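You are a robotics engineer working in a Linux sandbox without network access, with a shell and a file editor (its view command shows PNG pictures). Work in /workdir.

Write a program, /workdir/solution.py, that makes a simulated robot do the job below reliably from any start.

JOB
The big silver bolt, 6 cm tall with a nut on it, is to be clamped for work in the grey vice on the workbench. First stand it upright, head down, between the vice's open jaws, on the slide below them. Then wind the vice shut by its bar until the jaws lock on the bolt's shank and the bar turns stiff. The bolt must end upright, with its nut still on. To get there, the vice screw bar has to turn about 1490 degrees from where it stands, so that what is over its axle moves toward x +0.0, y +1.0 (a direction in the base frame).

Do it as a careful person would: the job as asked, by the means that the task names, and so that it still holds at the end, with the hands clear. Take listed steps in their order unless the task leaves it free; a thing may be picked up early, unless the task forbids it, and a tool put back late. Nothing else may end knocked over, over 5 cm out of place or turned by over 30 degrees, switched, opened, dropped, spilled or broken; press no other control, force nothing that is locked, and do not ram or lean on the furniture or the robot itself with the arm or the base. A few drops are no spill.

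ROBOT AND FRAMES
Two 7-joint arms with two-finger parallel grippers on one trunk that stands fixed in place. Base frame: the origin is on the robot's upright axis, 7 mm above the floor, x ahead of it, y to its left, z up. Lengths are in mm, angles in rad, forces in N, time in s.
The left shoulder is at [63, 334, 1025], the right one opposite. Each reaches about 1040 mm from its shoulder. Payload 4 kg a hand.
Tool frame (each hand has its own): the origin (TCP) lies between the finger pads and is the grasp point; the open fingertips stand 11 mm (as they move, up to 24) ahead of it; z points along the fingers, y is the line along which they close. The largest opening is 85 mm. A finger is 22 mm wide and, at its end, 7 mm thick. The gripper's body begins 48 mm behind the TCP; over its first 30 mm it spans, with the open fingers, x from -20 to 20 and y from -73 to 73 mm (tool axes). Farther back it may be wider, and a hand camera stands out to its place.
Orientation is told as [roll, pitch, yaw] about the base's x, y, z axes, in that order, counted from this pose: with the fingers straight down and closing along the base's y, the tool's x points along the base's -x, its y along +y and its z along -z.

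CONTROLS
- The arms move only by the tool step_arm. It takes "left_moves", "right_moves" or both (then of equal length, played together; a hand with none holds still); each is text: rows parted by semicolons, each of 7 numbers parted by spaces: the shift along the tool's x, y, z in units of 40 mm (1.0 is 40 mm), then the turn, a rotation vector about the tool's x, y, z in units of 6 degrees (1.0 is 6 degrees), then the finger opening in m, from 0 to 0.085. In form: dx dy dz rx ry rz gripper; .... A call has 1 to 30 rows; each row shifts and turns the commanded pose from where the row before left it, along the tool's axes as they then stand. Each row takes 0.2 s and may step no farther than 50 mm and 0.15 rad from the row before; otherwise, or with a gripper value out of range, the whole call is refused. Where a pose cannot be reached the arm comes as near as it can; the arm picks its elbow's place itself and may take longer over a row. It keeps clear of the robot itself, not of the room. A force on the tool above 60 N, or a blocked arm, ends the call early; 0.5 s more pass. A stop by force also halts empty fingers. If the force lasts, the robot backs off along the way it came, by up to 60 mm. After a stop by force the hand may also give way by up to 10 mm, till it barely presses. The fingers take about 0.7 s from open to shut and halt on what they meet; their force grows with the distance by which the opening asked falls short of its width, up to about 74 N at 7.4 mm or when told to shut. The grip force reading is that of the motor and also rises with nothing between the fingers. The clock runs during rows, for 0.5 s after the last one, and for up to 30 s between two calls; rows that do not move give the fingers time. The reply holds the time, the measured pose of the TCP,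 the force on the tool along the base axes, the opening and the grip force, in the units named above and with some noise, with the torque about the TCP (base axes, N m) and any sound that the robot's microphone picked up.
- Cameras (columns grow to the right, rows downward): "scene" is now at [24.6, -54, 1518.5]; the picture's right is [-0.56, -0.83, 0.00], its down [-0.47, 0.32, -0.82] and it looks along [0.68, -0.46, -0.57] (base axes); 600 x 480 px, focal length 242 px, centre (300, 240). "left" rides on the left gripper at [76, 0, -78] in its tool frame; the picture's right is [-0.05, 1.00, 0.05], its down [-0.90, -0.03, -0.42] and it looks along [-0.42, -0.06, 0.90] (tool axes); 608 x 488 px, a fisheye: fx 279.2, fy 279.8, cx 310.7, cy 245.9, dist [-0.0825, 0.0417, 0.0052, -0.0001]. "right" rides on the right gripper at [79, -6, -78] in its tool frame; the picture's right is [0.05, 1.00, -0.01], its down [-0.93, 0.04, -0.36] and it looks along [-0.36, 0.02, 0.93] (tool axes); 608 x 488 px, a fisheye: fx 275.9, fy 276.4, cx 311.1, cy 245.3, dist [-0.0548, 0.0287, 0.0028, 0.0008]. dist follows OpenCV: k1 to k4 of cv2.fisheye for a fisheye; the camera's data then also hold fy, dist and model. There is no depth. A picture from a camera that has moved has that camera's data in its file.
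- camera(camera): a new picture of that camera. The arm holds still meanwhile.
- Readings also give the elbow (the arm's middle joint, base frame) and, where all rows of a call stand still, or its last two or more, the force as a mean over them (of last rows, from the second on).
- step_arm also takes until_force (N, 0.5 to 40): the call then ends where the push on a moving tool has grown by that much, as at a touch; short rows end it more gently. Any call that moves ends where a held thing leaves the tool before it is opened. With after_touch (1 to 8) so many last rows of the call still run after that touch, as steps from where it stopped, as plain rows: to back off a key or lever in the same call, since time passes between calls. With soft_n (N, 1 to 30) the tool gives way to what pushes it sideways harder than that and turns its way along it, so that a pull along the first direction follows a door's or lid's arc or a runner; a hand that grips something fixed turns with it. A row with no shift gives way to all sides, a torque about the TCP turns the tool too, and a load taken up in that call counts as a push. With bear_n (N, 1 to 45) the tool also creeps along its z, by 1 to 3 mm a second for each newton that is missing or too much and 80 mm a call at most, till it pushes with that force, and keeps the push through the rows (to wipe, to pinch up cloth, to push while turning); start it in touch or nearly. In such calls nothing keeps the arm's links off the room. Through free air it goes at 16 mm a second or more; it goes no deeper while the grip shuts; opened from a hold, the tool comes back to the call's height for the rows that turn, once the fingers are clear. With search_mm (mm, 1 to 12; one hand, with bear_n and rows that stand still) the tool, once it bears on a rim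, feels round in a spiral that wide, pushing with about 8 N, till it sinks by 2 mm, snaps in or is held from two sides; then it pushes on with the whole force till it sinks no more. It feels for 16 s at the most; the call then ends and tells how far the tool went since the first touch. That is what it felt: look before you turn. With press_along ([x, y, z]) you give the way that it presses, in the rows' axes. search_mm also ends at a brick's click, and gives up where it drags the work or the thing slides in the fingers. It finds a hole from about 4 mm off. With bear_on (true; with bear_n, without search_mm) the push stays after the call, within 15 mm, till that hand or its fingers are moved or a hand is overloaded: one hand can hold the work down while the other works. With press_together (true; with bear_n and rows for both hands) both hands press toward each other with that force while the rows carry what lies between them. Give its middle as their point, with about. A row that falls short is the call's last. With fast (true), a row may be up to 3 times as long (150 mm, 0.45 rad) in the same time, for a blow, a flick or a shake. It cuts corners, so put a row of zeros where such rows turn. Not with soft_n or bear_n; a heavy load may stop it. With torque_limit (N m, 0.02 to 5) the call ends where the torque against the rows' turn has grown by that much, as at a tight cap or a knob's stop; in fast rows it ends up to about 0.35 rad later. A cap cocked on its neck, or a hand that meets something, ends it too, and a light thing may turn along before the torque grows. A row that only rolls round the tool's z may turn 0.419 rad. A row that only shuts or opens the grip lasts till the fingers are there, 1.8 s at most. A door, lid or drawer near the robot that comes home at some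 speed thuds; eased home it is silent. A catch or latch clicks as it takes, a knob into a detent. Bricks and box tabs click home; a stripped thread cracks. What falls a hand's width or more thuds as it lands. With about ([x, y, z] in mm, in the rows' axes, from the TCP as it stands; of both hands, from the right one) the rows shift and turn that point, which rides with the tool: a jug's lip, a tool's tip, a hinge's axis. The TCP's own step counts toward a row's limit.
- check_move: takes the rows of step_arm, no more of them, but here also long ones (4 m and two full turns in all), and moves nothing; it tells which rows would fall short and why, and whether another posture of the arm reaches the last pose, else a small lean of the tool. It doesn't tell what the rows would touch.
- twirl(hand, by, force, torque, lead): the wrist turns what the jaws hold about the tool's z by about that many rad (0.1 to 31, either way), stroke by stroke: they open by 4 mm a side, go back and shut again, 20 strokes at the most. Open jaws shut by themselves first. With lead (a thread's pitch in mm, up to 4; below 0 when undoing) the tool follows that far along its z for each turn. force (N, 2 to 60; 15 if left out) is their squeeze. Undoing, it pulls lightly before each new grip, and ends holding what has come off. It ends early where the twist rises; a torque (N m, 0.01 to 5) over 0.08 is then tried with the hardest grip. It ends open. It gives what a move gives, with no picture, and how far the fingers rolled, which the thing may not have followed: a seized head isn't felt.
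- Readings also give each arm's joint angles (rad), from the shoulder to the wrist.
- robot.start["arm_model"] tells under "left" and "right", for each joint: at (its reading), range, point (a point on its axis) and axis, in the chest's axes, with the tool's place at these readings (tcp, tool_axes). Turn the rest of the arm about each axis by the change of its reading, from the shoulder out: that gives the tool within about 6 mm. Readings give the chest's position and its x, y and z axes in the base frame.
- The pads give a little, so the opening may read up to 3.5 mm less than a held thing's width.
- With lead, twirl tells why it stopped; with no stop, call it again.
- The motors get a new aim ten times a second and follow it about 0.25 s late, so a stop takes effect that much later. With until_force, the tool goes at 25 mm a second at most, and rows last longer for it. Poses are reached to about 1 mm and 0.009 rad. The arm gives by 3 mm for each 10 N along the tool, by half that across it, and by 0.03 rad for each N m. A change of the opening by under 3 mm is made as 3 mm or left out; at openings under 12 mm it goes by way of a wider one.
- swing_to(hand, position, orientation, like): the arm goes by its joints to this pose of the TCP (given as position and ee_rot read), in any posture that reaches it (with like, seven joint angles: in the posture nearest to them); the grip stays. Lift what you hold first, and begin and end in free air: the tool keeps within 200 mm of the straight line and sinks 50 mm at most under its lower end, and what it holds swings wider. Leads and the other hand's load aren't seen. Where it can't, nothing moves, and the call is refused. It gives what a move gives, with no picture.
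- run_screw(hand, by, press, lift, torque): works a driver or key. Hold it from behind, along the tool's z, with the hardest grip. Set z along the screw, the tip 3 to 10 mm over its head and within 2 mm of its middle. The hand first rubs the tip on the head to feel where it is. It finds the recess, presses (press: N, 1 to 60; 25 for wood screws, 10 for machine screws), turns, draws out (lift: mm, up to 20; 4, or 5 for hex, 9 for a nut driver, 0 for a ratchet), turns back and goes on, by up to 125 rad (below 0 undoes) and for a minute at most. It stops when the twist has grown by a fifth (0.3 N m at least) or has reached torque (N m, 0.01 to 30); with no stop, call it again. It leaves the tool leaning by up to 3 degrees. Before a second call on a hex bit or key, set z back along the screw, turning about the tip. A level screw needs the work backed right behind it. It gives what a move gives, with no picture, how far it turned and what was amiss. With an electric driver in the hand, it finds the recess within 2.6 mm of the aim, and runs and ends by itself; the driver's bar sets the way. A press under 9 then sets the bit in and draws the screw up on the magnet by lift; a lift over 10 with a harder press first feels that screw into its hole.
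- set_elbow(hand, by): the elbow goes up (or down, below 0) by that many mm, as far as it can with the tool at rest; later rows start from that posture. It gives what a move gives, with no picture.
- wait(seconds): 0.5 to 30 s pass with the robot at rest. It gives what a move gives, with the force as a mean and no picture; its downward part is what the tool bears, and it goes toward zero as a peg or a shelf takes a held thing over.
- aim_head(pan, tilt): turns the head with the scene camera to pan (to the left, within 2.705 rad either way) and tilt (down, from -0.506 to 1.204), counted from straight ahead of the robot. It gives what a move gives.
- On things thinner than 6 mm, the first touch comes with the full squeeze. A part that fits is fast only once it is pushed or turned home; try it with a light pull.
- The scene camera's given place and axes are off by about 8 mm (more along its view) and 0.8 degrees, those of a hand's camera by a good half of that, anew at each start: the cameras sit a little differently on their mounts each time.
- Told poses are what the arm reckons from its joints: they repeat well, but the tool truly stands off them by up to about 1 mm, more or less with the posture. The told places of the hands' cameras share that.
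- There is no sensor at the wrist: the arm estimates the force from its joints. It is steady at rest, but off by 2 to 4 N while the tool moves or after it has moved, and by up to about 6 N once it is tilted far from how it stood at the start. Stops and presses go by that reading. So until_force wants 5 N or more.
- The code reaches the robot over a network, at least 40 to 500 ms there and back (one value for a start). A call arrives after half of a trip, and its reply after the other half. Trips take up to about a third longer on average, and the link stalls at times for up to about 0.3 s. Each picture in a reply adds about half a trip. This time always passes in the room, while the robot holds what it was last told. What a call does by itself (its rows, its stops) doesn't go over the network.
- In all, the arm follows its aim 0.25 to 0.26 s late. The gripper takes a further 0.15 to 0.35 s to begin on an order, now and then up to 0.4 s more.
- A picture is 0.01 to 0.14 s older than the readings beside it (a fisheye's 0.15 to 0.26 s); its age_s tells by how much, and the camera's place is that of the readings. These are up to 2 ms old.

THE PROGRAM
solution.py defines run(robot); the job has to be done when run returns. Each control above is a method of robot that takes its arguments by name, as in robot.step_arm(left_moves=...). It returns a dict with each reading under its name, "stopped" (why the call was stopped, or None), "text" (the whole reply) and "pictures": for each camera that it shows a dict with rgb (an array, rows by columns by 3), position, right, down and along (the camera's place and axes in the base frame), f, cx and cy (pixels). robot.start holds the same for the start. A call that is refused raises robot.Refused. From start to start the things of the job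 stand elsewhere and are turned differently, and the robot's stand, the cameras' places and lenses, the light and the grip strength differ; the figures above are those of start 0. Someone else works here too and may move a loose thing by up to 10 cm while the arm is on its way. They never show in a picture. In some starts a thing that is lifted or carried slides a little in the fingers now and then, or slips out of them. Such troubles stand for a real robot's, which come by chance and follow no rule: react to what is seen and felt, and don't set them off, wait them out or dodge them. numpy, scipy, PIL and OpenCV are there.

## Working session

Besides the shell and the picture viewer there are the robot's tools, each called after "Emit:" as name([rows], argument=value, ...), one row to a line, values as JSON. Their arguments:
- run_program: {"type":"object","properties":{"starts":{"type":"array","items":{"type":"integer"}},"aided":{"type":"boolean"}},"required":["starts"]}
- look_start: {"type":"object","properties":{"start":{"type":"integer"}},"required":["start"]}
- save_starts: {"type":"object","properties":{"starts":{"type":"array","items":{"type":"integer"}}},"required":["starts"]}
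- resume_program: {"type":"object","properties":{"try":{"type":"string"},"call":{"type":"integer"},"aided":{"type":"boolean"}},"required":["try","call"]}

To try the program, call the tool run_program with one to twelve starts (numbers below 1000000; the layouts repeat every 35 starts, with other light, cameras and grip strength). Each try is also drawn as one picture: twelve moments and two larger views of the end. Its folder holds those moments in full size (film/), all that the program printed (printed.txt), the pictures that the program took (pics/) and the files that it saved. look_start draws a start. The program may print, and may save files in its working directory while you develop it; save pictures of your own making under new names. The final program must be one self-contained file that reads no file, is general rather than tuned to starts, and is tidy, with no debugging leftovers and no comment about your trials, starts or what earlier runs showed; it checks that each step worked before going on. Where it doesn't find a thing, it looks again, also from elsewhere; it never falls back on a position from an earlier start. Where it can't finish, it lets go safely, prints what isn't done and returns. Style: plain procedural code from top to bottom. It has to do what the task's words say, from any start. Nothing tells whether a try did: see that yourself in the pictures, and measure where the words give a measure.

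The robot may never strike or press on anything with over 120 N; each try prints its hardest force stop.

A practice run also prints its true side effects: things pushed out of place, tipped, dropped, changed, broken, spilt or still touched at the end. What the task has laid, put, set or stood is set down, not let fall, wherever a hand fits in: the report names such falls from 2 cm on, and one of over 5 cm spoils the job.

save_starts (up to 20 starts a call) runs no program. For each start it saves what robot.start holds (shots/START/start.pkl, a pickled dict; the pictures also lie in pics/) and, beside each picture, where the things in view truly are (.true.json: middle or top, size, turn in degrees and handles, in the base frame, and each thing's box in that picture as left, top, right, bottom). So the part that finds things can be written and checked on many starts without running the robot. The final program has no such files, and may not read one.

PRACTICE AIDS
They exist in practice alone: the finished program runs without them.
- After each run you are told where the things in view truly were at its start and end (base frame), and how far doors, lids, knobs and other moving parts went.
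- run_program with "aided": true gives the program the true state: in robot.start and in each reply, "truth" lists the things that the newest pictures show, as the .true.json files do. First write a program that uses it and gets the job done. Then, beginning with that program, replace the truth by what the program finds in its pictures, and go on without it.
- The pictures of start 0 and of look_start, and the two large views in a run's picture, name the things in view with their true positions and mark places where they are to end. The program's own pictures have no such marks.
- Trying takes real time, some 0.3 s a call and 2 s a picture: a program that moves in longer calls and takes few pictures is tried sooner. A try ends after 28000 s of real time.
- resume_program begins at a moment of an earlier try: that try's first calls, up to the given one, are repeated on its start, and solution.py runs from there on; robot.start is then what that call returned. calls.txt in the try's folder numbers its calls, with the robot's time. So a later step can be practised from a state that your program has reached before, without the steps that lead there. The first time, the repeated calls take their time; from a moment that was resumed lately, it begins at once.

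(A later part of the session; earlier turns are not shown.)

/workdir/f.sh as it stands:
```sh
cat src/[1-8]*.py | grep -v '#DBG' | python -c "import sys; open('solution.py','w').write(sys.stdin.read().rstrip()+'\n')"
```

```bash
cd /workdir && sh f.sh && wc solution.py && sed -n 1,330p solution.py
```

```text
 1274  7931 62348 solution.py
"""Stand the big bolt, head down, between the vice's jaws and wind the vice shut on it.

The vice and the bolt are found by fitting their outlines to several pictures from a hand's camera.
The bolt is carried by its shank and set down by touch; if it has been moved or gets away, it is looked
for again, and stood up if it has tipped. The shut fingers then sweep the bar round until it is stiff.
Lengths are in mm and angles in rad. A hand's pose is (place, axes) in the base frame.
"""
import itertools
import math
from types import SimpleNamespace

import cv2
import numpy as np
from scipy import ndimage
from scipy.optimize import least_squares
from scipy.spatial.transform import Rotation

HANDS = ("left", "right")
UP = np.array([0.0, 0.0, 1.0])
FINGERS_DOWN = np.diag([-1.0, 1.0, -1.0])
WIDE_OPEN = 85.0


# ---------------------------------------------------------------- geometry

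def unit(v):
    v = np.asarray(v, float)
    return v / np.maximum(np.linalg.norm(v, axis=-1, keepdims=True), 1e-9)


def turn(axis, angle):
    return Rotation.from_rotvec(unit(axis) * angle).as_matrix()


def angle_between(a, b):
    return math.acos(np.clip((np.trace(a.T @ b) - 1) / 2, -1, 1))


def bearing(v):
    return math.atan2(v[1], v[0])


def tool_axes(heading, lean, roll=0.0):
    """Fingers down, leaned toward a heading; with no roll the camera is on the upper, far side."""
    return turn(UP, heading) @ turn([0, 1, 0], -lean) @ np.diag([1.0, -1.0, -1.0]) @ turn(UP, roll)


def between(start, goal, count):
    """Evenly spaced poses (place, axes) after the start, up to the goal."""
    twist = Rotation.from_matrix(start[1].T @ goal[1]).as_rotvec()
    shares = np.arange(1, count + 1)[:, None] / count
    places = start[0] + shares * (goal[0] - start[0])
    return list(zip(places, start[1] @ Rotation.from_rotvec(shares * twist).as_matrix()))


def level(headings):
    headings = np.asarray(headings, float)
    return np.stack([np.cos(headings), np.sin(headings), 0 * headings], -1)


def grid(*ranges):
    return np.array(list(itertools.product(*ranges)), float)


def in_parts(score, rows):
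    return np.concatenate([score(rows[first:first + 4000]) for first in range(0, len(rows), 4000)])


def climb(score, guess, steps, halvings=4):
    """Pattern search for the nearest peak of a score that takes rows of parameters."""
    offsets = grid(*[(0, -step, step) if step else (0,) for step in steps])
    for _ in range(40):
        scores = score(guess + offsets)
        guess = guess + offsets[scores.argmax()]
        if scores.argmax() == 0:
            offsets, halvings = offsets / 2, halvings - 1
            if halvings < 0:
                break
    return guess, scores.max()


def peaks(places, scores, spacing, count):
    """Indices of the best scores whose places lie that far apart."""
    scores, found = scores.copy(), []
    while len(found) < count and np.isfinite(scores.max()):
        found.append(scores.argmax())
        scores[np.linalg.norm(places - places[found[-1]], axis=1) < spacing] = -np.inf
    return found


# ---------------------------------------------------------------- shapes

# The vice's frame: origin on the slide's top under the middle of the fixed jaw's face,
# x along the screw and away from the bar, z up.
BENCH_Z = -62.0
BENCH_EDGE = -9.0
JAW_TOP = 62.3
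SCREW_Z = -16.0
BAR_X = -73.7           # from the moving jaw's face
BAR_REACH = 76.0
SCREW_LEAD = 6.0
BOLT_HEIGHT = 60.0
NUT_TOP = 23.0
NUT_WIDTH = 25.0
NUT_RADIUS = 13.0
SHANK = 16.0
LYING_HEIGHT = 11.0     # of the shank's axis over the bench
TIP_RADIUS = 6.8
FINGERTIP = 24.0        # ahead of the TCP, with the fingers nearly shut
PAD_HALF = 11.0


def from_vice(vice, points):
    return vice.origin + np.asarray(points, float) @ turn(UP, vice.yaw).T


def to_vice(vice, points):
    return (np.asarray(points, float) - vice.origin) @ turn(UP, vice.yaw)


def vice_blocks(gap):
    """The vice as boxes (low corner, high corner) in its own frame."""
    fixed = [[[0, -70, 36], [25, 70, 62]], [[9, -38, -50], [36, 38, 62]], [[9, -40, -50], [50, 40, 42]],
             [[9, -40, -50], [95, 40, 0]], [[9, -33, -32], [115, 33, 26]], [[-9, -85, BENCH_Z], [120, 85, -48]],
             [[-gap - 8, -21, -32], [148 - gap, 21, 0]]]
    moving = [[[-24, -70, 36], [0, 70, 62]], [[-33, -35, -34], [-7, 35, 62]],
              [[-44, -35, -34], [-7, 35, 42]], [[-56, -35, -34], [-7, 35, 22]]]
    return np.vstack([fixed, np.array(moving) - [gap, 0, 0]])


def mirrored_edges(lines):
    """Points along the lines and along their mirror images across the screw, and the lines' directions."""
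    lines = np.array(lines, float)
    points, directions = [], []
    for a, b in np.vstack([lines, lines * [1, -1, 1]]):
        points.extend(np.linspace(a, b, 4))
        directions.extend([unit(b - a)] * 4)
    return np.array(points), np.array(directions)


FIXED_EDGES = mirrored_edges(
    [[(0, 8, JAW_TOP), (0, 66, JAW_TOP)], [(6.3, 8, JAW_TOP), (6.3, 66, JAW_TOP)], [(25, 43, 62), (25, 66, 62)],
     [(36, 4, 62), (36, 32, 62)], [(3, 70.5, 62), (22, 70.5, 62)], [(55.5, 4, 26), (55.5, 28, 26)],
     [(115, 4, 26), (115, 28, 26)], [(60, 32.5, 26), (110, 32.5, 26)], [(25, 85.5, -52), (95, 85.5, -52)],
     [(120.5, 45, -49), (120.5, 62, -49)]])
MOVING_EDGES = mirrored_edges(
    [[(0, 12, JAW_TOP), (0, 66, JAW_TOP)], [(-6.6, 8, JAW_TOP), (-6.6, 66, JAW_TOP)],
     [(-23.8, 42, 62), (-23.8, 66, 62)], [(-33, 4, 62), (-33, 30, 62)], [(-3, 70.5, 62), (-21, 70.5, 62)]])


def finger_reach(opening):
    return FINGERTIP - 13 * (opening / WIDE_OPEN) ** 2


def hand_blocks(opening):
    """The fingers, gripper, camera and wrist as boxes in the tool frame."""
    half, tip = opening / 2, finger_reach(opening)
    finger = np.array([[[-11, half, tip - 6], [11, half + 7, tip]], [[-11, half, tip - 38], [11, half + 13, tip - 7]],
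                       [[-14, half, -34], [14, half + 30, tip - 40]]])
    body = [[[x0, -y, z0], [x1, y, z1]] for x0, x1, y, z0, z1 in (
        (-15, 15, half / 2 + 48, -50, -38), (-20, 20, half / 4 + 61, -90, -58), (-38, 38, 38, -150, -98),
        (-44, 44, 44, -260, -160), (-44, 44, 44, -350, -290), (40, 82, 46, -200, -142), (55, 98, 20, -115, -76))]
    return np.vstack([finger, np.sort(finger * [1, -1, 1], axis=1), body])


def hand_points(opening):
    blocks = hand_blocks(opening)
    shares = grid(*[(0, 0.5, 1)] * 3)
    return (blocks[:, None, 0] + shares * (blocks[:, 1] - blocks[:, 0])[:, None]).reshape(-1, 3)


def clearance(points, blocks):
    """Least distance from the points (last axis but one) to the boxes."""
    outside = np.maximum(blocks[:, 0] - points[..., None, :], points[..., None, :] - blocks[:, 1])
    return np.linalg.norm(np.maximum(outside, 0), axis=-1).min((-1, -2), initial=np.inf)


def hidden(eye, points, blocks):
    """Whether one of the boxes lies between the eye and each point."""
    shares = (blocks - eye) / ((points - eye)[..., None, None, :] + 1e-9)
    enter, leave = shares.min(-2).max(-1), shares.max(-2).min(-1)
    return ((enter < leave) & (enter > 0) & (enter < 0.99)).any(-1)


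# ---------------------------------------------------------------- arm kinematics

def forward(job, hand, joints):
    """TCP, tool axes, and each joint's point and axis in the base frame, for rows of joint angles."""
    model = job.robot.start["arm_model"][hand]
    rot = np.tile(np.array(job.now["chest axes"], float).T, (len(joints), 1, 1))
    shift = np.tile(np.array(job.now["chest position"], float), (len(joints), 1))
    points, axes = [], []
    for point, axis, change in zip(np.array(model["point"]), unit(model["axis"]), (joints - model["at"]).T):
        points.append(shift + rot @ point)
        axes.append(rot @ axis)
        rot = rot @ Rotation.from_rotvec(change[:, None] * axis).as_matrix()
        shift = points[-1] - rot @ point
    return shift + rot @ model["tcp"], rot @ np.array(model["tool_axes"]).T, np.stack(points, 1), np.stack(axes, 1)


def shoulder(job, hand):
    return forward(job, hand, np.zeros((1, 7)))[2][0, 1]


def postures(job, hand, places, axes):
    """Elbow-up joint angles for many poses, and the room (rad) that each leaves to limits and to the robot."""
    axes = np.asarray(axes, float)
    shape = np.broadcast_shapes(np.shape(places)[:-1], axes.shape[:-2])
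    places = np.broadcast_to(places, shape + (3,)).reshape(-1, 3)
    axes = np.broadcast_to(axes, shape + (3, 3)).reshape(-1, 3, 3)
    joints = np.tile([0.0, 0.6, 0.0, 1.4, 0.0, 1.0, 0.0], (len(places), 1))
    tcp, _, points, joint_axes = forward(job, hand, joints[:1])
    wrists = places - np.linalg.norm(tcp - points[0, 5]) * axes[:, :, 2] - points[0, 1]
    joints[:, 0] = (np.arctan2(wrists[:, 1], wrists[:, 0]) - bearing(tcp[0] - points[0, 1])) * joint_axes[0, 0, 2]
    for _ in range(25):
        tcp, rot, points, joint_axes = forward(job, hand, joints)
        miss = np.hstack([(places - tcp) / 300, Rotation.from_matrix(axes @ rot.transpose(0, 2, 1)).as_rotvec()])
        effect = np.concatenate([np.cross(joint_axes, tcp[:, None] - points) / 300, joint_axes], 2)
        effect[:, 2] = 0
        step = np.linalg.solve(effect @ effect.transpose(0, 2, 1) + 1e-3 * np.eye(7), effect @ miss[..., None])[..., 0]
        joints += step / np.maximum(1, np.abs(step).max(1, keepdims=True) / 0.4)
    low, high = np.array(job.robot.start["arm_model"][hand]["range"]).T
    low[3], low[5] = low[3] + 0.2, 0.15
    trunk_and_other_arm = np.linspace(0, points[0, 1, :2] * [1, -1], 5)
    wrist_room = np.linalg.norm(points[:, None, 5, :2] - trunk_and_other_arm, axis=2).min(1) - 100
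    room = np.minimum(np.minimum(joints - low, high - joints).min(1), wrist_room / 300)
    room[np.linalg.norm(miss, axis=1) > 0.005] = -1
    return joints.reshape(shape + (7,)), room.reshape(shape)


# ---------------------------------------------------------------- moving

def measured_pose(job, hand):
    rot = Rotation.from_euler("xyz", job.now[hand + "_ee_rot"]).as_matrix()
    return np.array(job.now[hand + "_position"], float), rot @ FINGERS_DOWN


def take_reply(job, hand, reply, place, axes):
    """Keep the newest readings and the commanded pose. True if the hand is where it was sent."""
    job.now = reply
    here, rot = measured_pose(job, hand)
    arrived = not reply["stopped"] and np.linalg.norm(here - place) < 4 and angle_between(rot, axes) < 0.04
    job.aim[hand] = (np.array(place, float), axes) if arrived else (here, rot)
    return arrived


def follow(job, hand, poses, step=35.0, spin=0.12, **stops):
    """Move along straight lines through the poses. False if the hand was stopped or fell short."""
    place, axes = job.aim[hand]
    rows, ends = [], []
    for goal, goal_axes in poses:
        shift, twist = goal - place, Rotation.from_matrix(axes.T @ goal_axes).as_rotvec()
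        count = max(1, math.ceil(np.linalg.norm(shift / step)), math.ceil(np.linalg.norm(twist) / spin))
        for _ in range(count):
            row = [*(axes.T @ shift / count / 40), *(np.degrees(twist) / count / 6), job.grip[hand] / 1000]
            rows.append(" ".join(f"{v:.5f}" for v in row))
            place, axes = place + shift / count, axes @ Rotation.from_rotvec(twist / count).as_matrix()
            ends.append((place, axes))
    arrived = False
    for first in range(0, len(rows), 30):
        reply = job.robot.step_arm(**{hand + "_moves": "; ".join(rows[first:first + 30])}, **stops)
        arrived = take_reply(job, hand, reply, *ends[first:first + 30][-1])
        if not arrived:
            break
    return arrived


def nearest_pose(job, hand, poses):
    place, axes = job.aim[hand]
    return int(np.argmin([math.dist(place, pose[0]) + 200 * angle_between(axes, pose[1]) for pose in poses]))


def follow_or_return(job, hand, poses):
    """Like follow, but a hand that doesn't get through goes back the way it came."""
    path = [job.aim[hand], *poses]
    if follow(job, hand, poses):
        return True
    follow(job, hand, path[max(nearest_pose(job, hand, path) - 1, 0)::-1])
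    return False


def move(job, hand, place, axes=None, **options):
    return follow(job, hand, [(place, job.aim[hand][1] if axes is None else axes)], **options)


def set_grip(job, hand, opening):
    job.grip[hand] = opening
    follow(job, hand, [job.aim[hand]] * 4)
    return job.now[hand + "_opening"]


def swing(job, hand, place, axes):
    """Go through free air to a pose, ending with the elbow up. False if that can't be done."""
    like = postures(job, hand, place, axes)[0]
    angles = Rotation.from_matrix(axes @ FINGERS_DOWN).as_euler("xyz")
    try:
        reply = job.robot.swing_to(hand=hand, position=[float(v) for v in place], orientation=angles.tolist(),
                                   like=like.tolist())
    except job.robot.Refused as why:
        return False
    return take_reply(job, hand, reply, place, axes)


# ---------------------------------------------------------------- pictures

def fisheye_radius(picture, angles):
    return angles * np.polyval([*picture["dist"][::-1], 1], angles * angles)


def project(view, points):
    picture, seen = view.picture, (points - view.place) @ view.axes
    if "dist" in picture:
        off_axis = np.hypot(seen[..., 0], seen[..., 1]) + 1e-9
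        scale = fisheye_radius(picture, np.minimum(np.arctan2(off_axis, seen[..., 2]), 1.6)) / off_axis
    else:
        scale = 1 / np.maximum(seen[..., 2], 1)
    focal = [picture["f"], picture.get("fy", picture["f"])]
    return seen[..., :2] * scale[..., None] * focal + [picture["cx"], picture["cy"]]


def sight_lines(picture, pixels):
    """Unit rays of a fisheye's pixels, in the camera's axes."""
    flat = (pixels - [picture["cx"], picture["cy"]]) / [picture["f"], picture["fy"]]
    table = np.linspace(0, 1.6, 1000)
    angles = np.interp(np.linalg.norm(flat, axis=1), fisheye_radius(picture, table), table)
    return np.column_stack([unit(flat) * np.sin(angles)[:, None], np.cos(angles)])


def sample(image, pixels):
    return ndimage.map_coordinates(image, [pixels[..., 1], pixels[..., 0]], order=1)
```

```bash
cd /workdir && sed -n 330,780p solution.py
```

```text
    return ndimage.map_coordinates(image, [pixels[..., 1], pixels[..., 0]], order=1)


def make_view(camera, picture, pose=None, opening=None):
    """A picture with its log brightness, its tints free of colour cast, and fields of doubled edge angles."""
    rgb = np.asarray(picture["rgb"], np.float32)
    brightness = np.log(rgb.mean(2) + 20)
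    tint = cv2.GaussianBlur(np.log(rgb + 20) - brightness[..., None], (0, 0), 1.2)
    tint -= np.median(tint[(rgb.min(2) > 50) & (rgb.max(2) < 245)], axis=0)
    colour = np.ptp(tint, axis=2)
    white = 1.25 + (brightness - np.percentile(brightness, 95)) / 0.55 - 3 * np.maximum(colour - 0.1, 0)
    slope = ndimage.gaussian_filter(brightness, 0.9, (0, 1)) + 1j * ndimage.gaussian_filter(brightness, 0.9, (1, 0))
    edges = slope ** 2 / (np.abs(slope) + 0.005) / (np.abs(slope) + 0.04)
    told = np.array(picture["position"], float), np.column_stack([picture[k] for k in ("right", "down", "along")])
    return SimpleNamespace(camera=camera, picture=picture, told=told, place=told[0], axes=told[1], pose=pose,
                           opening=opening, rgb=rgb, brightness=ndimage.gaussian_filter(brightness, 1.2),
                           tint=tint, colour=colour, white=np.clip(white, 0, 1),
                           edges={"sharp": edges, "blurred": ndimage.gaussian_filter(edges, 2.0)})


def mounted(view, mount):
    """The camera's place and axes, given its shift and turn on its bracket."""
    place, axes = view.told
    return place + axes @ mount[:3], axes @ Rotation.from_rotvec(mount[3:]).as_matrix()


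def look(job, camera):
    job.now = job.robot.wait(seconds=0.5)
    picture = job.robot.camera(camera=camera)["pictures"][camera]
    if camera not in HANDS:
        return make_view(camera, picture)
    view = make_view(camera, picture, measured_pose(job, camera), job.now[camera + "_opening"])
    view.place, view.axes = mounted(view, job.mount.get(camera, np.zeros(6)))
    return view


def find_mount(views):
    """How a hand's camera truly sits: so that sight lines to features that the views share meet."""
    sift = cv2.SIFT_create(contrastThreshold=0.02)
    features = [sift.detectAndCompute(view.rgb.mean(2).astype(np.uint8), None) for view in views]
    matches = []
    for i, j in itertools.combinations([k for k, (spots, _) in enumerate(features) if len(spots) > 10], 2):
        for best, second in cv2.BFMatcher().knnMatch(features[i][1], features[j][1], k=2):
            a, b = features[i][0][best.queryIdx].pt, features[j][0][best.trainIdx].pt
            if best.distance < 0.7 * second.distance and math.dist(a, b) > 3 \
                    and math.dist(views[i].place, views[j].place) > 25:
                matches.append((i, j, *a, *b))
    if len(matches) < 60:
        return None
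    matches = np.array(matches)
    first, second = matches[:, :2].T.astype(int)
    rays = [sight_lines(views[0].picture, matches[:, k:k + 2] - 0.25) for k in (2, 4)]
    spread = np.array([5, 5, 8, 0.01, 0.01, 0.01])

    def misses(mount):
        places, axes = map(np.array, zip(*[mounted(view, mount) for view in views]))
        a, b = np.einsum("nij,nj->ni", axes[first], rays[0]), np.einsum("nij,nj->ni", axes[second], rays[1])
        normals = np.cross(unit(places[first] - places[second]), [a, b])
        pixels = views[0].picture["f"] * (normals[0] * b).sum(1) / np.sqrt((normals ** 2).sum((0, 2)))
        return np.concatenate([pixels, 0.3 * mount / spread])

    mount = np.zeros(6)
    for tolerance in (4, 1, 0.4):
        mount = least_squares(misses, mount, loss="cauchy", f_scale=tolerance, x_scale=spread).x
    return mount


def edge_support(view, points, directions, field):
    """From -1 to 1: how well the picture shows an edge at each point that runs in its direction."""
    pixels = project(view, points)
    along = unit(project(view, points + directions) - pixels) @ [1, 1j]
    return -(sample(view.edges[field], pixels) * np.conj(along) ** 2).real


def in_sight(view, points):
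    """Whether each point is in the picture, and not behind the camera's own hand."""
    pixels = project(view, points)
    seen = ((pixels > 8) & (pixels < np.array(view.brightness.shape[::-1]) - 8)).all(-1)
    if view.pose:
        place, axes = view.pose
        seen &= unit(points - view.place) @ view.axes[:, 2] > 0.5
        seen &= ~hidden((view.place - place) @ axes, (points - place) @ axes, hand_blocks(view.opening)[:9])
    return seen


# ---------------------------------------------------------------- finding the vice

def placed(poses, points):
    """Points of the vice's frame for rows of (x, y, z, yaw)."""
    ahead, left = level(poses[:, 3])[:, None], level(poses[:, 3] + math.pi / 2)[:, None]
    return poses[:, None, :3] + points[..., :1] * ahead + points[..., 1:2] * left + points[..., 2:] * UP


def vice_support(views, poses, edges, field):
    points, directions = placed(poses, edges[0]), placed(poses * [0, 0, 0, 1], edges[1])
    return np.mean([edge_support(view, points, directions, field).mean(1) for view in views], 0)


def bench_edge_contrast(views, lines):
    """For rows of (distance, height, yaw): along how much of that line white bench lies behind it, but not before."""
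    poses = np.column_stack([lines[:, :1] * level(lines[:, 2])[:, :2], lines[:, 1:]])
    total = 0
    for view in views:
        behind, before = (project(view, placed(poses, grid([BENCH_EDGE + side], range(-1000, 1001, 50), [BENCH_Z])))
                          for side in (14, -14))
        step = np.clip(sample(view.brightness, behind) - sample(view.brightness, before), -0.4, 0.4)
        total += (step * sample(view.white, behind) * (sample(view.brightness, before) > 0)).mean(1)
    return total


def vice_candidates(views):
    """Rough poses of dark grey things with a vice's edges on the bench's rim, the likeliest first."""
    lines = grid(range(100, 1000, 12), range(860, 981, 20), np.radians(np.arange(-120, 120, 1.5)))
    scores = in_parts(lambda rows: bench_edge_contrast(views, rows), lines)
    poses, rims = [], []
    for index in peaks(lines * [1, 0, 600], scores, 150, 3):
        (distance, height, yaw), rim = climb(lambda rows: bench_edge_contrast(views, rows), lines[index], [6, 10, 0.01])
        shifts = grid(range(-30, 31, 5), range(-900, 901, 5), range(-30, 31, 10))
        places = ([distance, 0, height] + shifts) @ turn(UP, yaw).T
        poses.extend([*place, yaw] for place in places if np.linalg.norm(place[:2]) < 1050)
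        rims.extend([rim] * (len(poses) - len(rims)))

    def likeness(rows):
        base = placed(rows, grid([10, 50, 90], [-70, -50, 50, 70], [-48]))
        beside = placed(rows, grid([10, 50, 90], [-140, -110, 110, 140], [BENCH_Z]))
        return sum(in_sight(view, rows[:, :3]) * (
            sample(view.white, project(view, beside)).mean(1)
            - sample(view.white + 2 * view.colour, project(view, base)).mean(1)
            + 2 * vice_support([view], rows, FIXED_EDGES, "sharp")) for view in views)

    poses = np.array(poses)
    scores = in_parts(likeness, poses) * np.sqrt(np.maximum(rims, 0))
    return poses[peaks(poses[:, :2], scores, 150, 3)]


def measure_gap(views, vice, gaps):
    """The likeliest of these openings of the jaws, and how well the pictures bear it out."""
    poses = np.array([[*from_vice(vice, [-gap, 0, 0]), vice.yaw] for gap in gaps])
    support = vice_support(views, poses, MOVING_EDGES, "sharp")
    return gaps[support.argmax()], support.max()


def fit_vice(views, rough):
    """The vice whose edges best fit close views, near a rough pose. None if it isn't there."""
    shifts = grid(range(-24, 25, 3), range(-24, 25, 4), range(-24, 25, 6)) @ turn(UP, rough[3]).T
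    poses = rough + np.array([[*shift, yaw] for shift in shifts for yaw in (-0.04, 0, 0.04)])
    scores = vice_support(views, poses, FIXED_EDGES, "blurred")
    fits = [climb(lambda rows: vice_support(views, rows, FIXED_EDGES, "sharp"), poses[index], [1, 1, 2, 0.012])
            for index in peaks(poses[:, :3], scores, 5, 5)]
    pose, support = max(fits, key=lambda fit: fit[1])
    vice = SimpleNamespace(origin=pose[:3], yaw=pose[3])
    vice.gap, jaw_support = measure_gap(views, vice, np.arange(5, 85, 0.25))
    return vice if min(support, jaw_support) > 0.3 else None


# ---------------------------------------------------------------- finding the bolt

# A bolt's pose is (x, y, z, heading, tilt) in the vice's frame: the middle of its bare shank,
# and the way from head to tip.
SHANK_MIDDLE = (NUT_TOP + BOLT_HEIGHT) / 2
RIM = np.radians(range(15, 360, 30))
# The parts of its outline, as rows of: height, radius, angle from the side that faces the camera,
# whether the outline runs round the bolt there, weight.
OUTLINE_PARTS = [grid(range(28, 58, 7), [SHANK / 2 - 0.5], [-math.pi / 2], [0], [7]),
                 grid(range(28, 58, 7), [SHANK / 2 - 0.5], [math.pi / 2], [0], [7]),
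                 grid([4, 11, 19], [NUT_RADIUS], [-math.pi / 2, math.pi / 2], [0], [4]),
                 grid([BOLT_HEIGHT], [TIP_RADIUS], RIM, [1], [4]),
                 np.vstack([grid([NUT_TOP], [NUT_RADIUS - 0.5], RIM, [1], [2]),
                            grid([0], [NUT_RADIUS], RIM[np.cos(RIM) > 0], [1], [3])])]
OUTLINE = np.vstack(OUTLINE_PARTS)


def bolt_axes(poses):
    return level(poses[..., 3]) * np.sin(poses[..., 4:]) + UP * np.cos(poses[..., 4:])


def sees(view, vice, places):
    """Whether the view shows these points of the vice's frame."""
    return in_sight(view, from_vice(vice, places)) & ~hidden(to_vice(vice, view.place), places, vice_blocks(vice.gap))


def bolt_support(views, vice, poses, field, outline=OUTLINE):
    """How well the views that can see each pose show a bolt's outline there, with no strong colour inside it."""
    middles, axes = from_vice(vice, poses[:, None, :3]), bolt_axes(poses[:, None]) @ turn(UP, vice.yaw).T
    height, radius, angle, on_rim, weight = outline.T[..., None]
    total, count = 0, 0
    for view in views:
        toward = unit(view.place - middles)
        side = unit(np.cross(axes, toward))
        outward = np.cos(angle) * np.cross(side, axes) + np.sin(angle) * side
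        directions = np.where(on_rim, np.cross(axes, outward), axes)
        points = middles + (height - SHANK_MIDDLE) * axes + radius * outward
        shares = weight[:, 0] * np.sqrt(1.001 - (directions * toward).sum(2) ** 2)
        support = (shares * edge_support(view, points, directions, field)).sum(1) / shares.sum(1)
        colour = sample(view.colour, project(view, middles + axes * grid([-36, -24, -8, 10])))
        seen = sees(view, vice, poses[:, :3])
        total += seen * (support - 1.5 * np.maximum(colour - 0.09, 0).mean(1))
        count += seen
    return total / (0.7 * count + 0.3 * len(views))


def shank_contrast(views, vice, places):
    """How much the shank's width round each place is darker than its surroundings, and free of colour."""
    middles, total = from_vice(vice, places[:, None]), 0
    for view in views:
        ring = level(RIM[::2]) @ view.axes.T
        inner, outer = project(view, middles + 5 * ring), project(view, middles + 20 * ring)
        darker = np.sort(sample(view.brightness, outer))[:, 2] - np.sort(sample(view.brightness, inner))[:, 1]
        total += np.clip(darker, -0.1, 0.4) - np.maximum(sample(view.colour, inner).mean(1) - 0.15, 0)
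    return total


def fit_bolt(views, vice, pose):
    """The best pose near this one and its likeness to the bolt, in which the weakest part of the outline counts."""
    lying = pose[4] > 0
    height_is_free = lying and len(views) > 1
    pose, support = climb(lambda rows: bolt_support(views, vice, rows, "sharp"), pose,
                          [1.5, 1.5, 1.5 * height_is_free, 0.1 * lying, 0.1 * height_is_free], 3)
    if lying and (pose[2] < BENCH_Z + 4 or abs(math.cos(pose[4])) > 0.55):
        return pose, 0.0
    weakest = min(bolt_support(views, vice, pose[None], "sharp", part)[0] for part in OUTLINE_PARTS)
    return pose, support + 0.5 * weakest - 0.1 * lying


def bolt_candidates(views, vice, centre, reach):
    """Poses, with their likeness, of what may be the bolt (standing, lying or propped up), the likeliest first."""
    spots = np.asarray(centre)[:2] + grid(*[np.arange(-reach, reach + 1, 3)] * 2)
    spots = np.column_stack([spots, np.full(len(spots), BENCH_Z)])
    found = []
    for height, tilt in ((SHANK_MIDDLE, 0), (LYING_HEIGHT, 90), (2 * LYING_HEIGHT, 78)):
        ways, places = np.radians(grid(range(0, 360, 15) if tilt else [0], [tilt])), spots + height * UP
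        places = places[(places[:, 0] > BENCH_EDGE - 20)
                        & (clearance((places if tilt else spots)[:, None], vice_blocks(vice.gap)) > 5)]
        contrast = in_parts(lambda rows: shank_contrast(views, vice, rows), places)
        darkest = places[np.argsort(-contrast)[:16000 // len(ways)]]
        poses = np.array([[*place, *way] for place in darkest for way in ways])
        scores = in_parts(lambda rows: bolt_support(views, vice, rows, "blurred"), poses)
        found += [fit_bolt(views, vice, poses[index])
                  for index in peaks(np.hstack([poses[:, :3], 12 * bolt_axes(poses)]), scores, 15, 10)]
    return sorted(found, key=lambda fit: math.dist(fit[0][:2], centre[:2]) / 4000 - fit[1])


def find_tip(views, vice):
    """The pose of a bolt that stands upright on the slide, found by its round tip between the jaws, or None."""
    def roundness(rows):
        points, directions = from_vice(vice, rows[:, None] + TIP_RADIUS * level(RIM)), level(RIM + vice.yaw)
        support = np.mean([edge_support(view, points, np.cross(UP, directions), "sharp") for view in views], 0)
        return support.mean(1) - 0.5 * support.std(1)

    tips = grid(np.arange(-vice.gap + 2, -1), range(-24, 25), BOLT_HEIGHT + np.array([-3, 0, 3]))
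    tip, support = climb(roundness, tips[roundness(tips).argmax()], [0.5, 0.5, 1], 2)
    return np.array([*tip[:2], SHANK_MIDDLE, 0, 0]) if support > 0.28 and abs(tip[2] - BOLT_HEIGHT) < 10 else None


# ---------------------------------------------------------------- the rest of the bench

def bottle_blocks(views, vice):
    """A box round the spray bottle, the tall thing near the vice, known by its green collar over a white neck."""
    spots = grid(range(0, 650, 6), range(-500, 500, 6), [BENCH_Z])
    neck, collar = grid([0], [0], [140, 160, 180]), 10 * level(RIM[::2]) + 218 * UP
    points = from_vice(vice, spots[:, None] + np.vstack([neck, collar]))
    green = sum(np.clip(sample(view.tint[..., 1] - view.tint[..., ::2].max(2), project(view, points)) / 0.2, 0, 1)
                for view in views)
    likeness = green[:, len(neck):].mean(1) - green[:, :len(neck)].mean(1)
    if likeness.max() < 1.5:
        return np.empty((0, 2, 3))
    return spots[likeness.argmax()] + [[[-50, -50, 0], [50, 50, 275]]]


def brush_points(views, vice):
    """Points on top of the brush, the low thing near the vice, known by its slim red handle and dark bristles."""
    along = np.arange(-108, 109, 8)
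    half_width = np.interp(along, [-108, -70, -35, -10, 10], [7, 13, 9, 15, 25])
    handle, bristles = along < 14, along > 56
    corner, cell, count = np.array([-60, -450, BENCH_Z + 10]), 2, 280
    places = from_vice(vice, corner + cell * grid(range(count), range(count), [0]).reshape(count, count, 3))
    red = np.max([sample(view.tint[..., 0] - view.tint[..., 1], project(view, places)) for view in views], 0) > 0.35
    dark = np.max([sample(view.brightness - np.percentile(view.brightness, 95), project(view, places))
                   for view in views], 0) < -0.9

    def lines(poses, offsets):
        lengthwise = level(poses[:, None, None, 3])
        return poses[:, None, None, :3] + along[:, None] * lengthwise + offsets[..., None] * np.cross(UP, lengthwise)

    def likeness(poses):
        cells = lines(poses, grid([-1, 1, -1, 1]) * (half_width + grid([-4, -4, 4, 4])))[..., 1::-1] / cell
        total = 0
        for part, area in ((handle, red), (bristles, dark & ~red)):
            hits = sample(area.astype(float), cells)
            total += (hits[:, :2].mean(1) * np.where(part, 1, -1) - hits[:, 2:].mean(1)).sum(1) / part.sum()
        return total

    guesses = np.array([[*(2 * cell * spot + 30 * level(heading)[:2]), 0, heading]
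                        for spot in np.argwhere(red[::2, ::2]) for heading in np.radians(range(0, 360, 6))])
    if len(guesses):
        pose, support = climb(likeness, guesses[in_parts(likeness, guesses).argmax()], [3, 3, 0, 0.04], 2)
        if support > 1:
            return corner + 7 * UP + lines(pose[None], grid([-1, 0, 1]) * half_width).reshape(-1, 3)
    return np.empty((0, 3))


def bare_spots(views, vice, bolt):
    """Spots of the bench with nothing round them but the bolt, if that."""
    spots = grid(range(50, 400, 20), range(-500, 300, 20), [BENCH_Z])
    places = spots[:, None] + np.vstack([radius * level(RIM) for radius in (8, 22, 36)])
    white, count = 0, 0
    for view in views:
        seen = sees(view, vice, places)
        white += seen * sample(view.white, project(view, from_vice(vice, places)))
        count += seen
    under_bolt = np.linalg.norm(places[..., None, :] - bolt[:3] - bolt_axes(bolt) * grid([-32, -12, 8]), axis=-1)
    return spots[((white > 0.45 * count) | (under_bolt.min(2) < 22)).all(1)]


# ---------------------------------------------------------------- choosing poses

JOINT_ROOM = 0.1
SWITCH_COST = 0.3               # of going over to the other hand
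LAST_RESORT = 10.0              # the cost of touching the brush
CARRY_HEIGHT = JAW_TOP + 22     # of the bolt's head over the slide
HANDY_SPOT = (180, -140)        # behind and beside the vice, away from the bench's edges
EDGE_MARGIN = 160.0             # from the bench's front edge to where the bolt is raised over the jaws
NUDGE_TURNS = grid((-0.5, 0, 0.5), (0.3, 0.6, 0.9, 1.1), np.linspace(-1.4, 1.4, 5))


def obstacles(job):
    bench = [[BENCH_EDGE, -2000, BENCH_Z - 40], [2000, 2000, BENCH_Z]]
    return np.vstack([vice_blocks(job.vice.gap), job.bottle, [bench]])


def least_room(job, hand, paths):
    """For each list of poses, the least room that the joints have; below 0 if they can't follow it."""
    joints, room = postures(job, hand, *(np.array([[pose[k] for pose in path] for path in paths]) for k in (0, 1)))
    return np.where(np.abs(np.diff(joints, axis=1)).max((1, 2)) < 1.2, room.min(1), -1)


def swept_points(vice, poses, opening):
    points = hand_points(opening)
    return to_vice(vice, np.vstack([place + points @ axes.T for place, axes in poses]))


def viewpoints(job, target, distances, steepness):
    """Reachable poses over the jaws' level, as unlike as can be, that look at the target from about that far."""
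    hand, chosen = job.hand, []
    heading = bearing(target - shoulder(job, hand))
    ways = grid(np.linspace(-1.2, 1.2, 9), np.linspace(0.1, 1.1, 6), (-0.6, 0, 0.6), (1, 1.3, 1.7))
    axes = np.array([tool_axes(heading + side, lean, roll) for side, lean, roll, _ in ways])
    sight, farther = axes @ unit([-0.26, 0, 0.97]), ways[:, 3]
    unlike = 2 - sight[:, 2] - 0.1 * np.abs(axes[:, :, 1] @ level(heading))
    for distance in distances:
        eyes = target - distance * farther[:, None] * sight
        places = eyes - axes @ job.lens[hand]
        body = to_vice(job.vice, places[:, None] + hand_points(WIDE_OPEN) @ axes.transpose(0, 2, 1))
        joints, room = postures(job, hand, places, axes)
        good = (room > 1.5 * JOINT_ROOM) & (body[..., 2].min(1) > JAW_TOP + 35) \
            & (body[..., 0].max(1) < job.bottle[:, 0, 0].min(initial=400) - 50)
        blind = hidden(to_vice(job.vice, target), to_vice(job.vice, eyes), obstacles(job)) | (-sight[:, 2] < steepness)
        merit = unlike - 3 * blind - 4 * farther - 2 * (joints[:, 1] < 0.15) - (np.abs(joints[:, 6]) > 2.3)
        good &= unlike > 0
        if good.any():
            best = np.flatnonzero(good)[merit[good].argmax()]
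            chosen.append((places[best], axes[best]))
            unlike = np.minimum(unlike, 0.5 * np.linalg.norm(axes - axes[best], axis=(1, 2))
                                + 1.5 * np.linalg.norm(sight - sight[best], axis=1))
    return sorted(chosen, key=lambda pose: pose[1][:, 1] @ level(heading))


def grip_offset(heading, lean):
    """From the standing bolt's top to the TCP: as deep a grip as lets the leaning fingers into the vice's gap."""
    width, cos, tan = 30.0, math.cos(lean), max(math.tan(lean), 1e-3)
    corner_depth = min(30.0, (width - 2 * PAD_HALF * cos) / tan)
    corner_ahead = (corner_depth * tan - 2 * PAD_HALF * cos) / 2
    corner = turn(UP, heading) @ [corner_ahead, 0, JAW_TOP - BOLT_HEIGHT - corner_depth]
    return corner - tool_axes(heading, lean) @ [-PAD_HALF, 0, FINGERTIP]


def standing_plan(vice, hand, top, heading, lean):
    """The way in (high, just short, around the shank), the lift, the carry, and the seat between the jaws."""
    place, axes = top + grip_offset(heading, lean), tool_axes(heading, lean)
    seat = from_vice(vice, [-vice.gap / 2, 0, BOLT_HEIGHT]) + grip_offset(vice.yaw, lean), tool_axes(vice.yaw, lean)
    over = seat[0] + CARRY_HEIGHT * UP, seat[1]
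    high = np.array([*place[:2], over[0][2]]), tool_axes(heading, lean + 0.14 * (lean > 0.3))
    inward = level(vice.yaw) * max(0, BENCH_EDGE + EDGE_MARGIN - to_vice(vice, top)[0]) * (to_vice(vice, top)[2] < 30)
    lift = [(place + 22 * UP, axes), (place + inward + 50 * UP, axes), (high[0] + inward, high[1])]
    return SimpleNamespace(hand=hand, width=SHANK, opening=46, cost=abs(lean - 0.15) + 0.1 * abs(heading - vice.yaw),
                           way_in=[high, (place - 50 * axes[:, 2], axes), (place, axes)],
                           lift=lift, carry=between(lift[-1], over, 4), seat=seat)


def grip_likeness(one, other):
    """From 0 to 1: how nearly two poses put the fingertips in the same places."""
    apart = math.dist(*(place + FINGERTIP * axes[:, 2] for place, axes in (one, other)))
    return max(0, 1 - apart / 25) * (one[1][:, 1] @ other[1][:, 1]) ** 4


def crowding(job, plan):
    """A cost for how near the hand comes to things; infinite if it would touch the vice, the bench or the bottle."""
    high, short, around = plan.way_in
    way_in = [high, *between(high, short, 3), *between(short, around, 3)]
    body = np.vstack([swept_points(job.vice, way_in, plan.opening),
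                      swept_points(job.vice, plan.lift + plan.carry, plan.width)])
    at_seat = swept_points(job.vice, [plan.seat], plan.opening)
    clear = min(clearance(body, vice_blocks(job.vice.gap)), clearance(body, job.bottle) / 3, 20)
    if clear < 3 or clearance(np.vstack([body, at_seat]), obstacles(job)) < 2:
        return math.inf
    brush = [(from_vice(job.vice, job.brush) - place) @ axes for place, axes in [*way_in, *plan.carry, plan.seat]]
    return 6 / clear - 0.3 + LAST_RESORT * (clearance(np.vstack(brush), hand_blocks(plan.opening)) < 3)


def best_plan(job, plans):
    """The cheapest of the plans that the arm can follow with the hand clear of things, or None."""
    for plan in plans:
        plan.cost += job.switch_cost * (plan.hand != job.hand)
        plan.cost += 3 * sum(grip_likeness(grip, plan.way_in[-1]) for grip in job.failed_grips)
    best, least = None, math.inf
    for hand in sorted(HANDS, key=lambda hand: hand != job.hand):
        waiting = sorted((plan for plan in plans if plan.hand == hand), key=lambda plan: plan.cost)
        while waiting and waiting[0].cost < least:
            batch, waiting = waiting[:40], waiting[40:]
            rooms = least_room(job, hand, [[*plan.way_in, *plan.lift, *plan.carry, plan.seat] for plan in batch])
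            for plan, room in zip(batch, rooms):
                plan.cost += 0.6 * max(0.35 - room, 0) if room > JOINT_ROOM else math.inf
                if plan.cost < least:
                    plan.cost += crowding(job, plan)
                if plan.cost < least:
                    best, least = plan, plan.cost
    return best


def plan_into_vice(job, bolt):
    """How to take the standing bolt by its shank and stand it between the jaws."""
    top = from_vice(job.vice, bolt[:3]) + (BOLT_HEIGHT - SHANK_MIDDLE) * UP
    plans = []
    for hand in HANDS:
        for side, lean in grid(np.radians(range(-180, 180, 15)), np.radians(range(0, 57, 4))):
            if level(job.vice.yaw + side) @ unit(top - shoulder(job, hand)) > 0:
                plans.append(standing_plan(job.vice, hand, top, job.vice.yaw + side, lean))
    return best_plan(job, plans)


def bolt_frame(vice, bolt):
    """The shank's middle and axes in the base frame: z toward the tip, x toward the side that it may lie on."""
    return from_vice(vice, bolt[:3]), turn(UP, vice.yaw + bolt[3]) @ turn([0, 1, 0], bolt[4])


def ways_to_hold(frame, lying):
    """Rows of cost, width, spot on the bolt and tool axes: by the shank or, if it lies, by the nut or both ends."""
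    ways = []
    if not lying:
        for side, lean in np.radians(grid(range(0, 360, 15), range(15, 76, 10))):
            spot = [0, 0, NUT_TOP + 5.5 + PAD_HALF * math.sin(lean) + 8 * math.cos(lean)]
```

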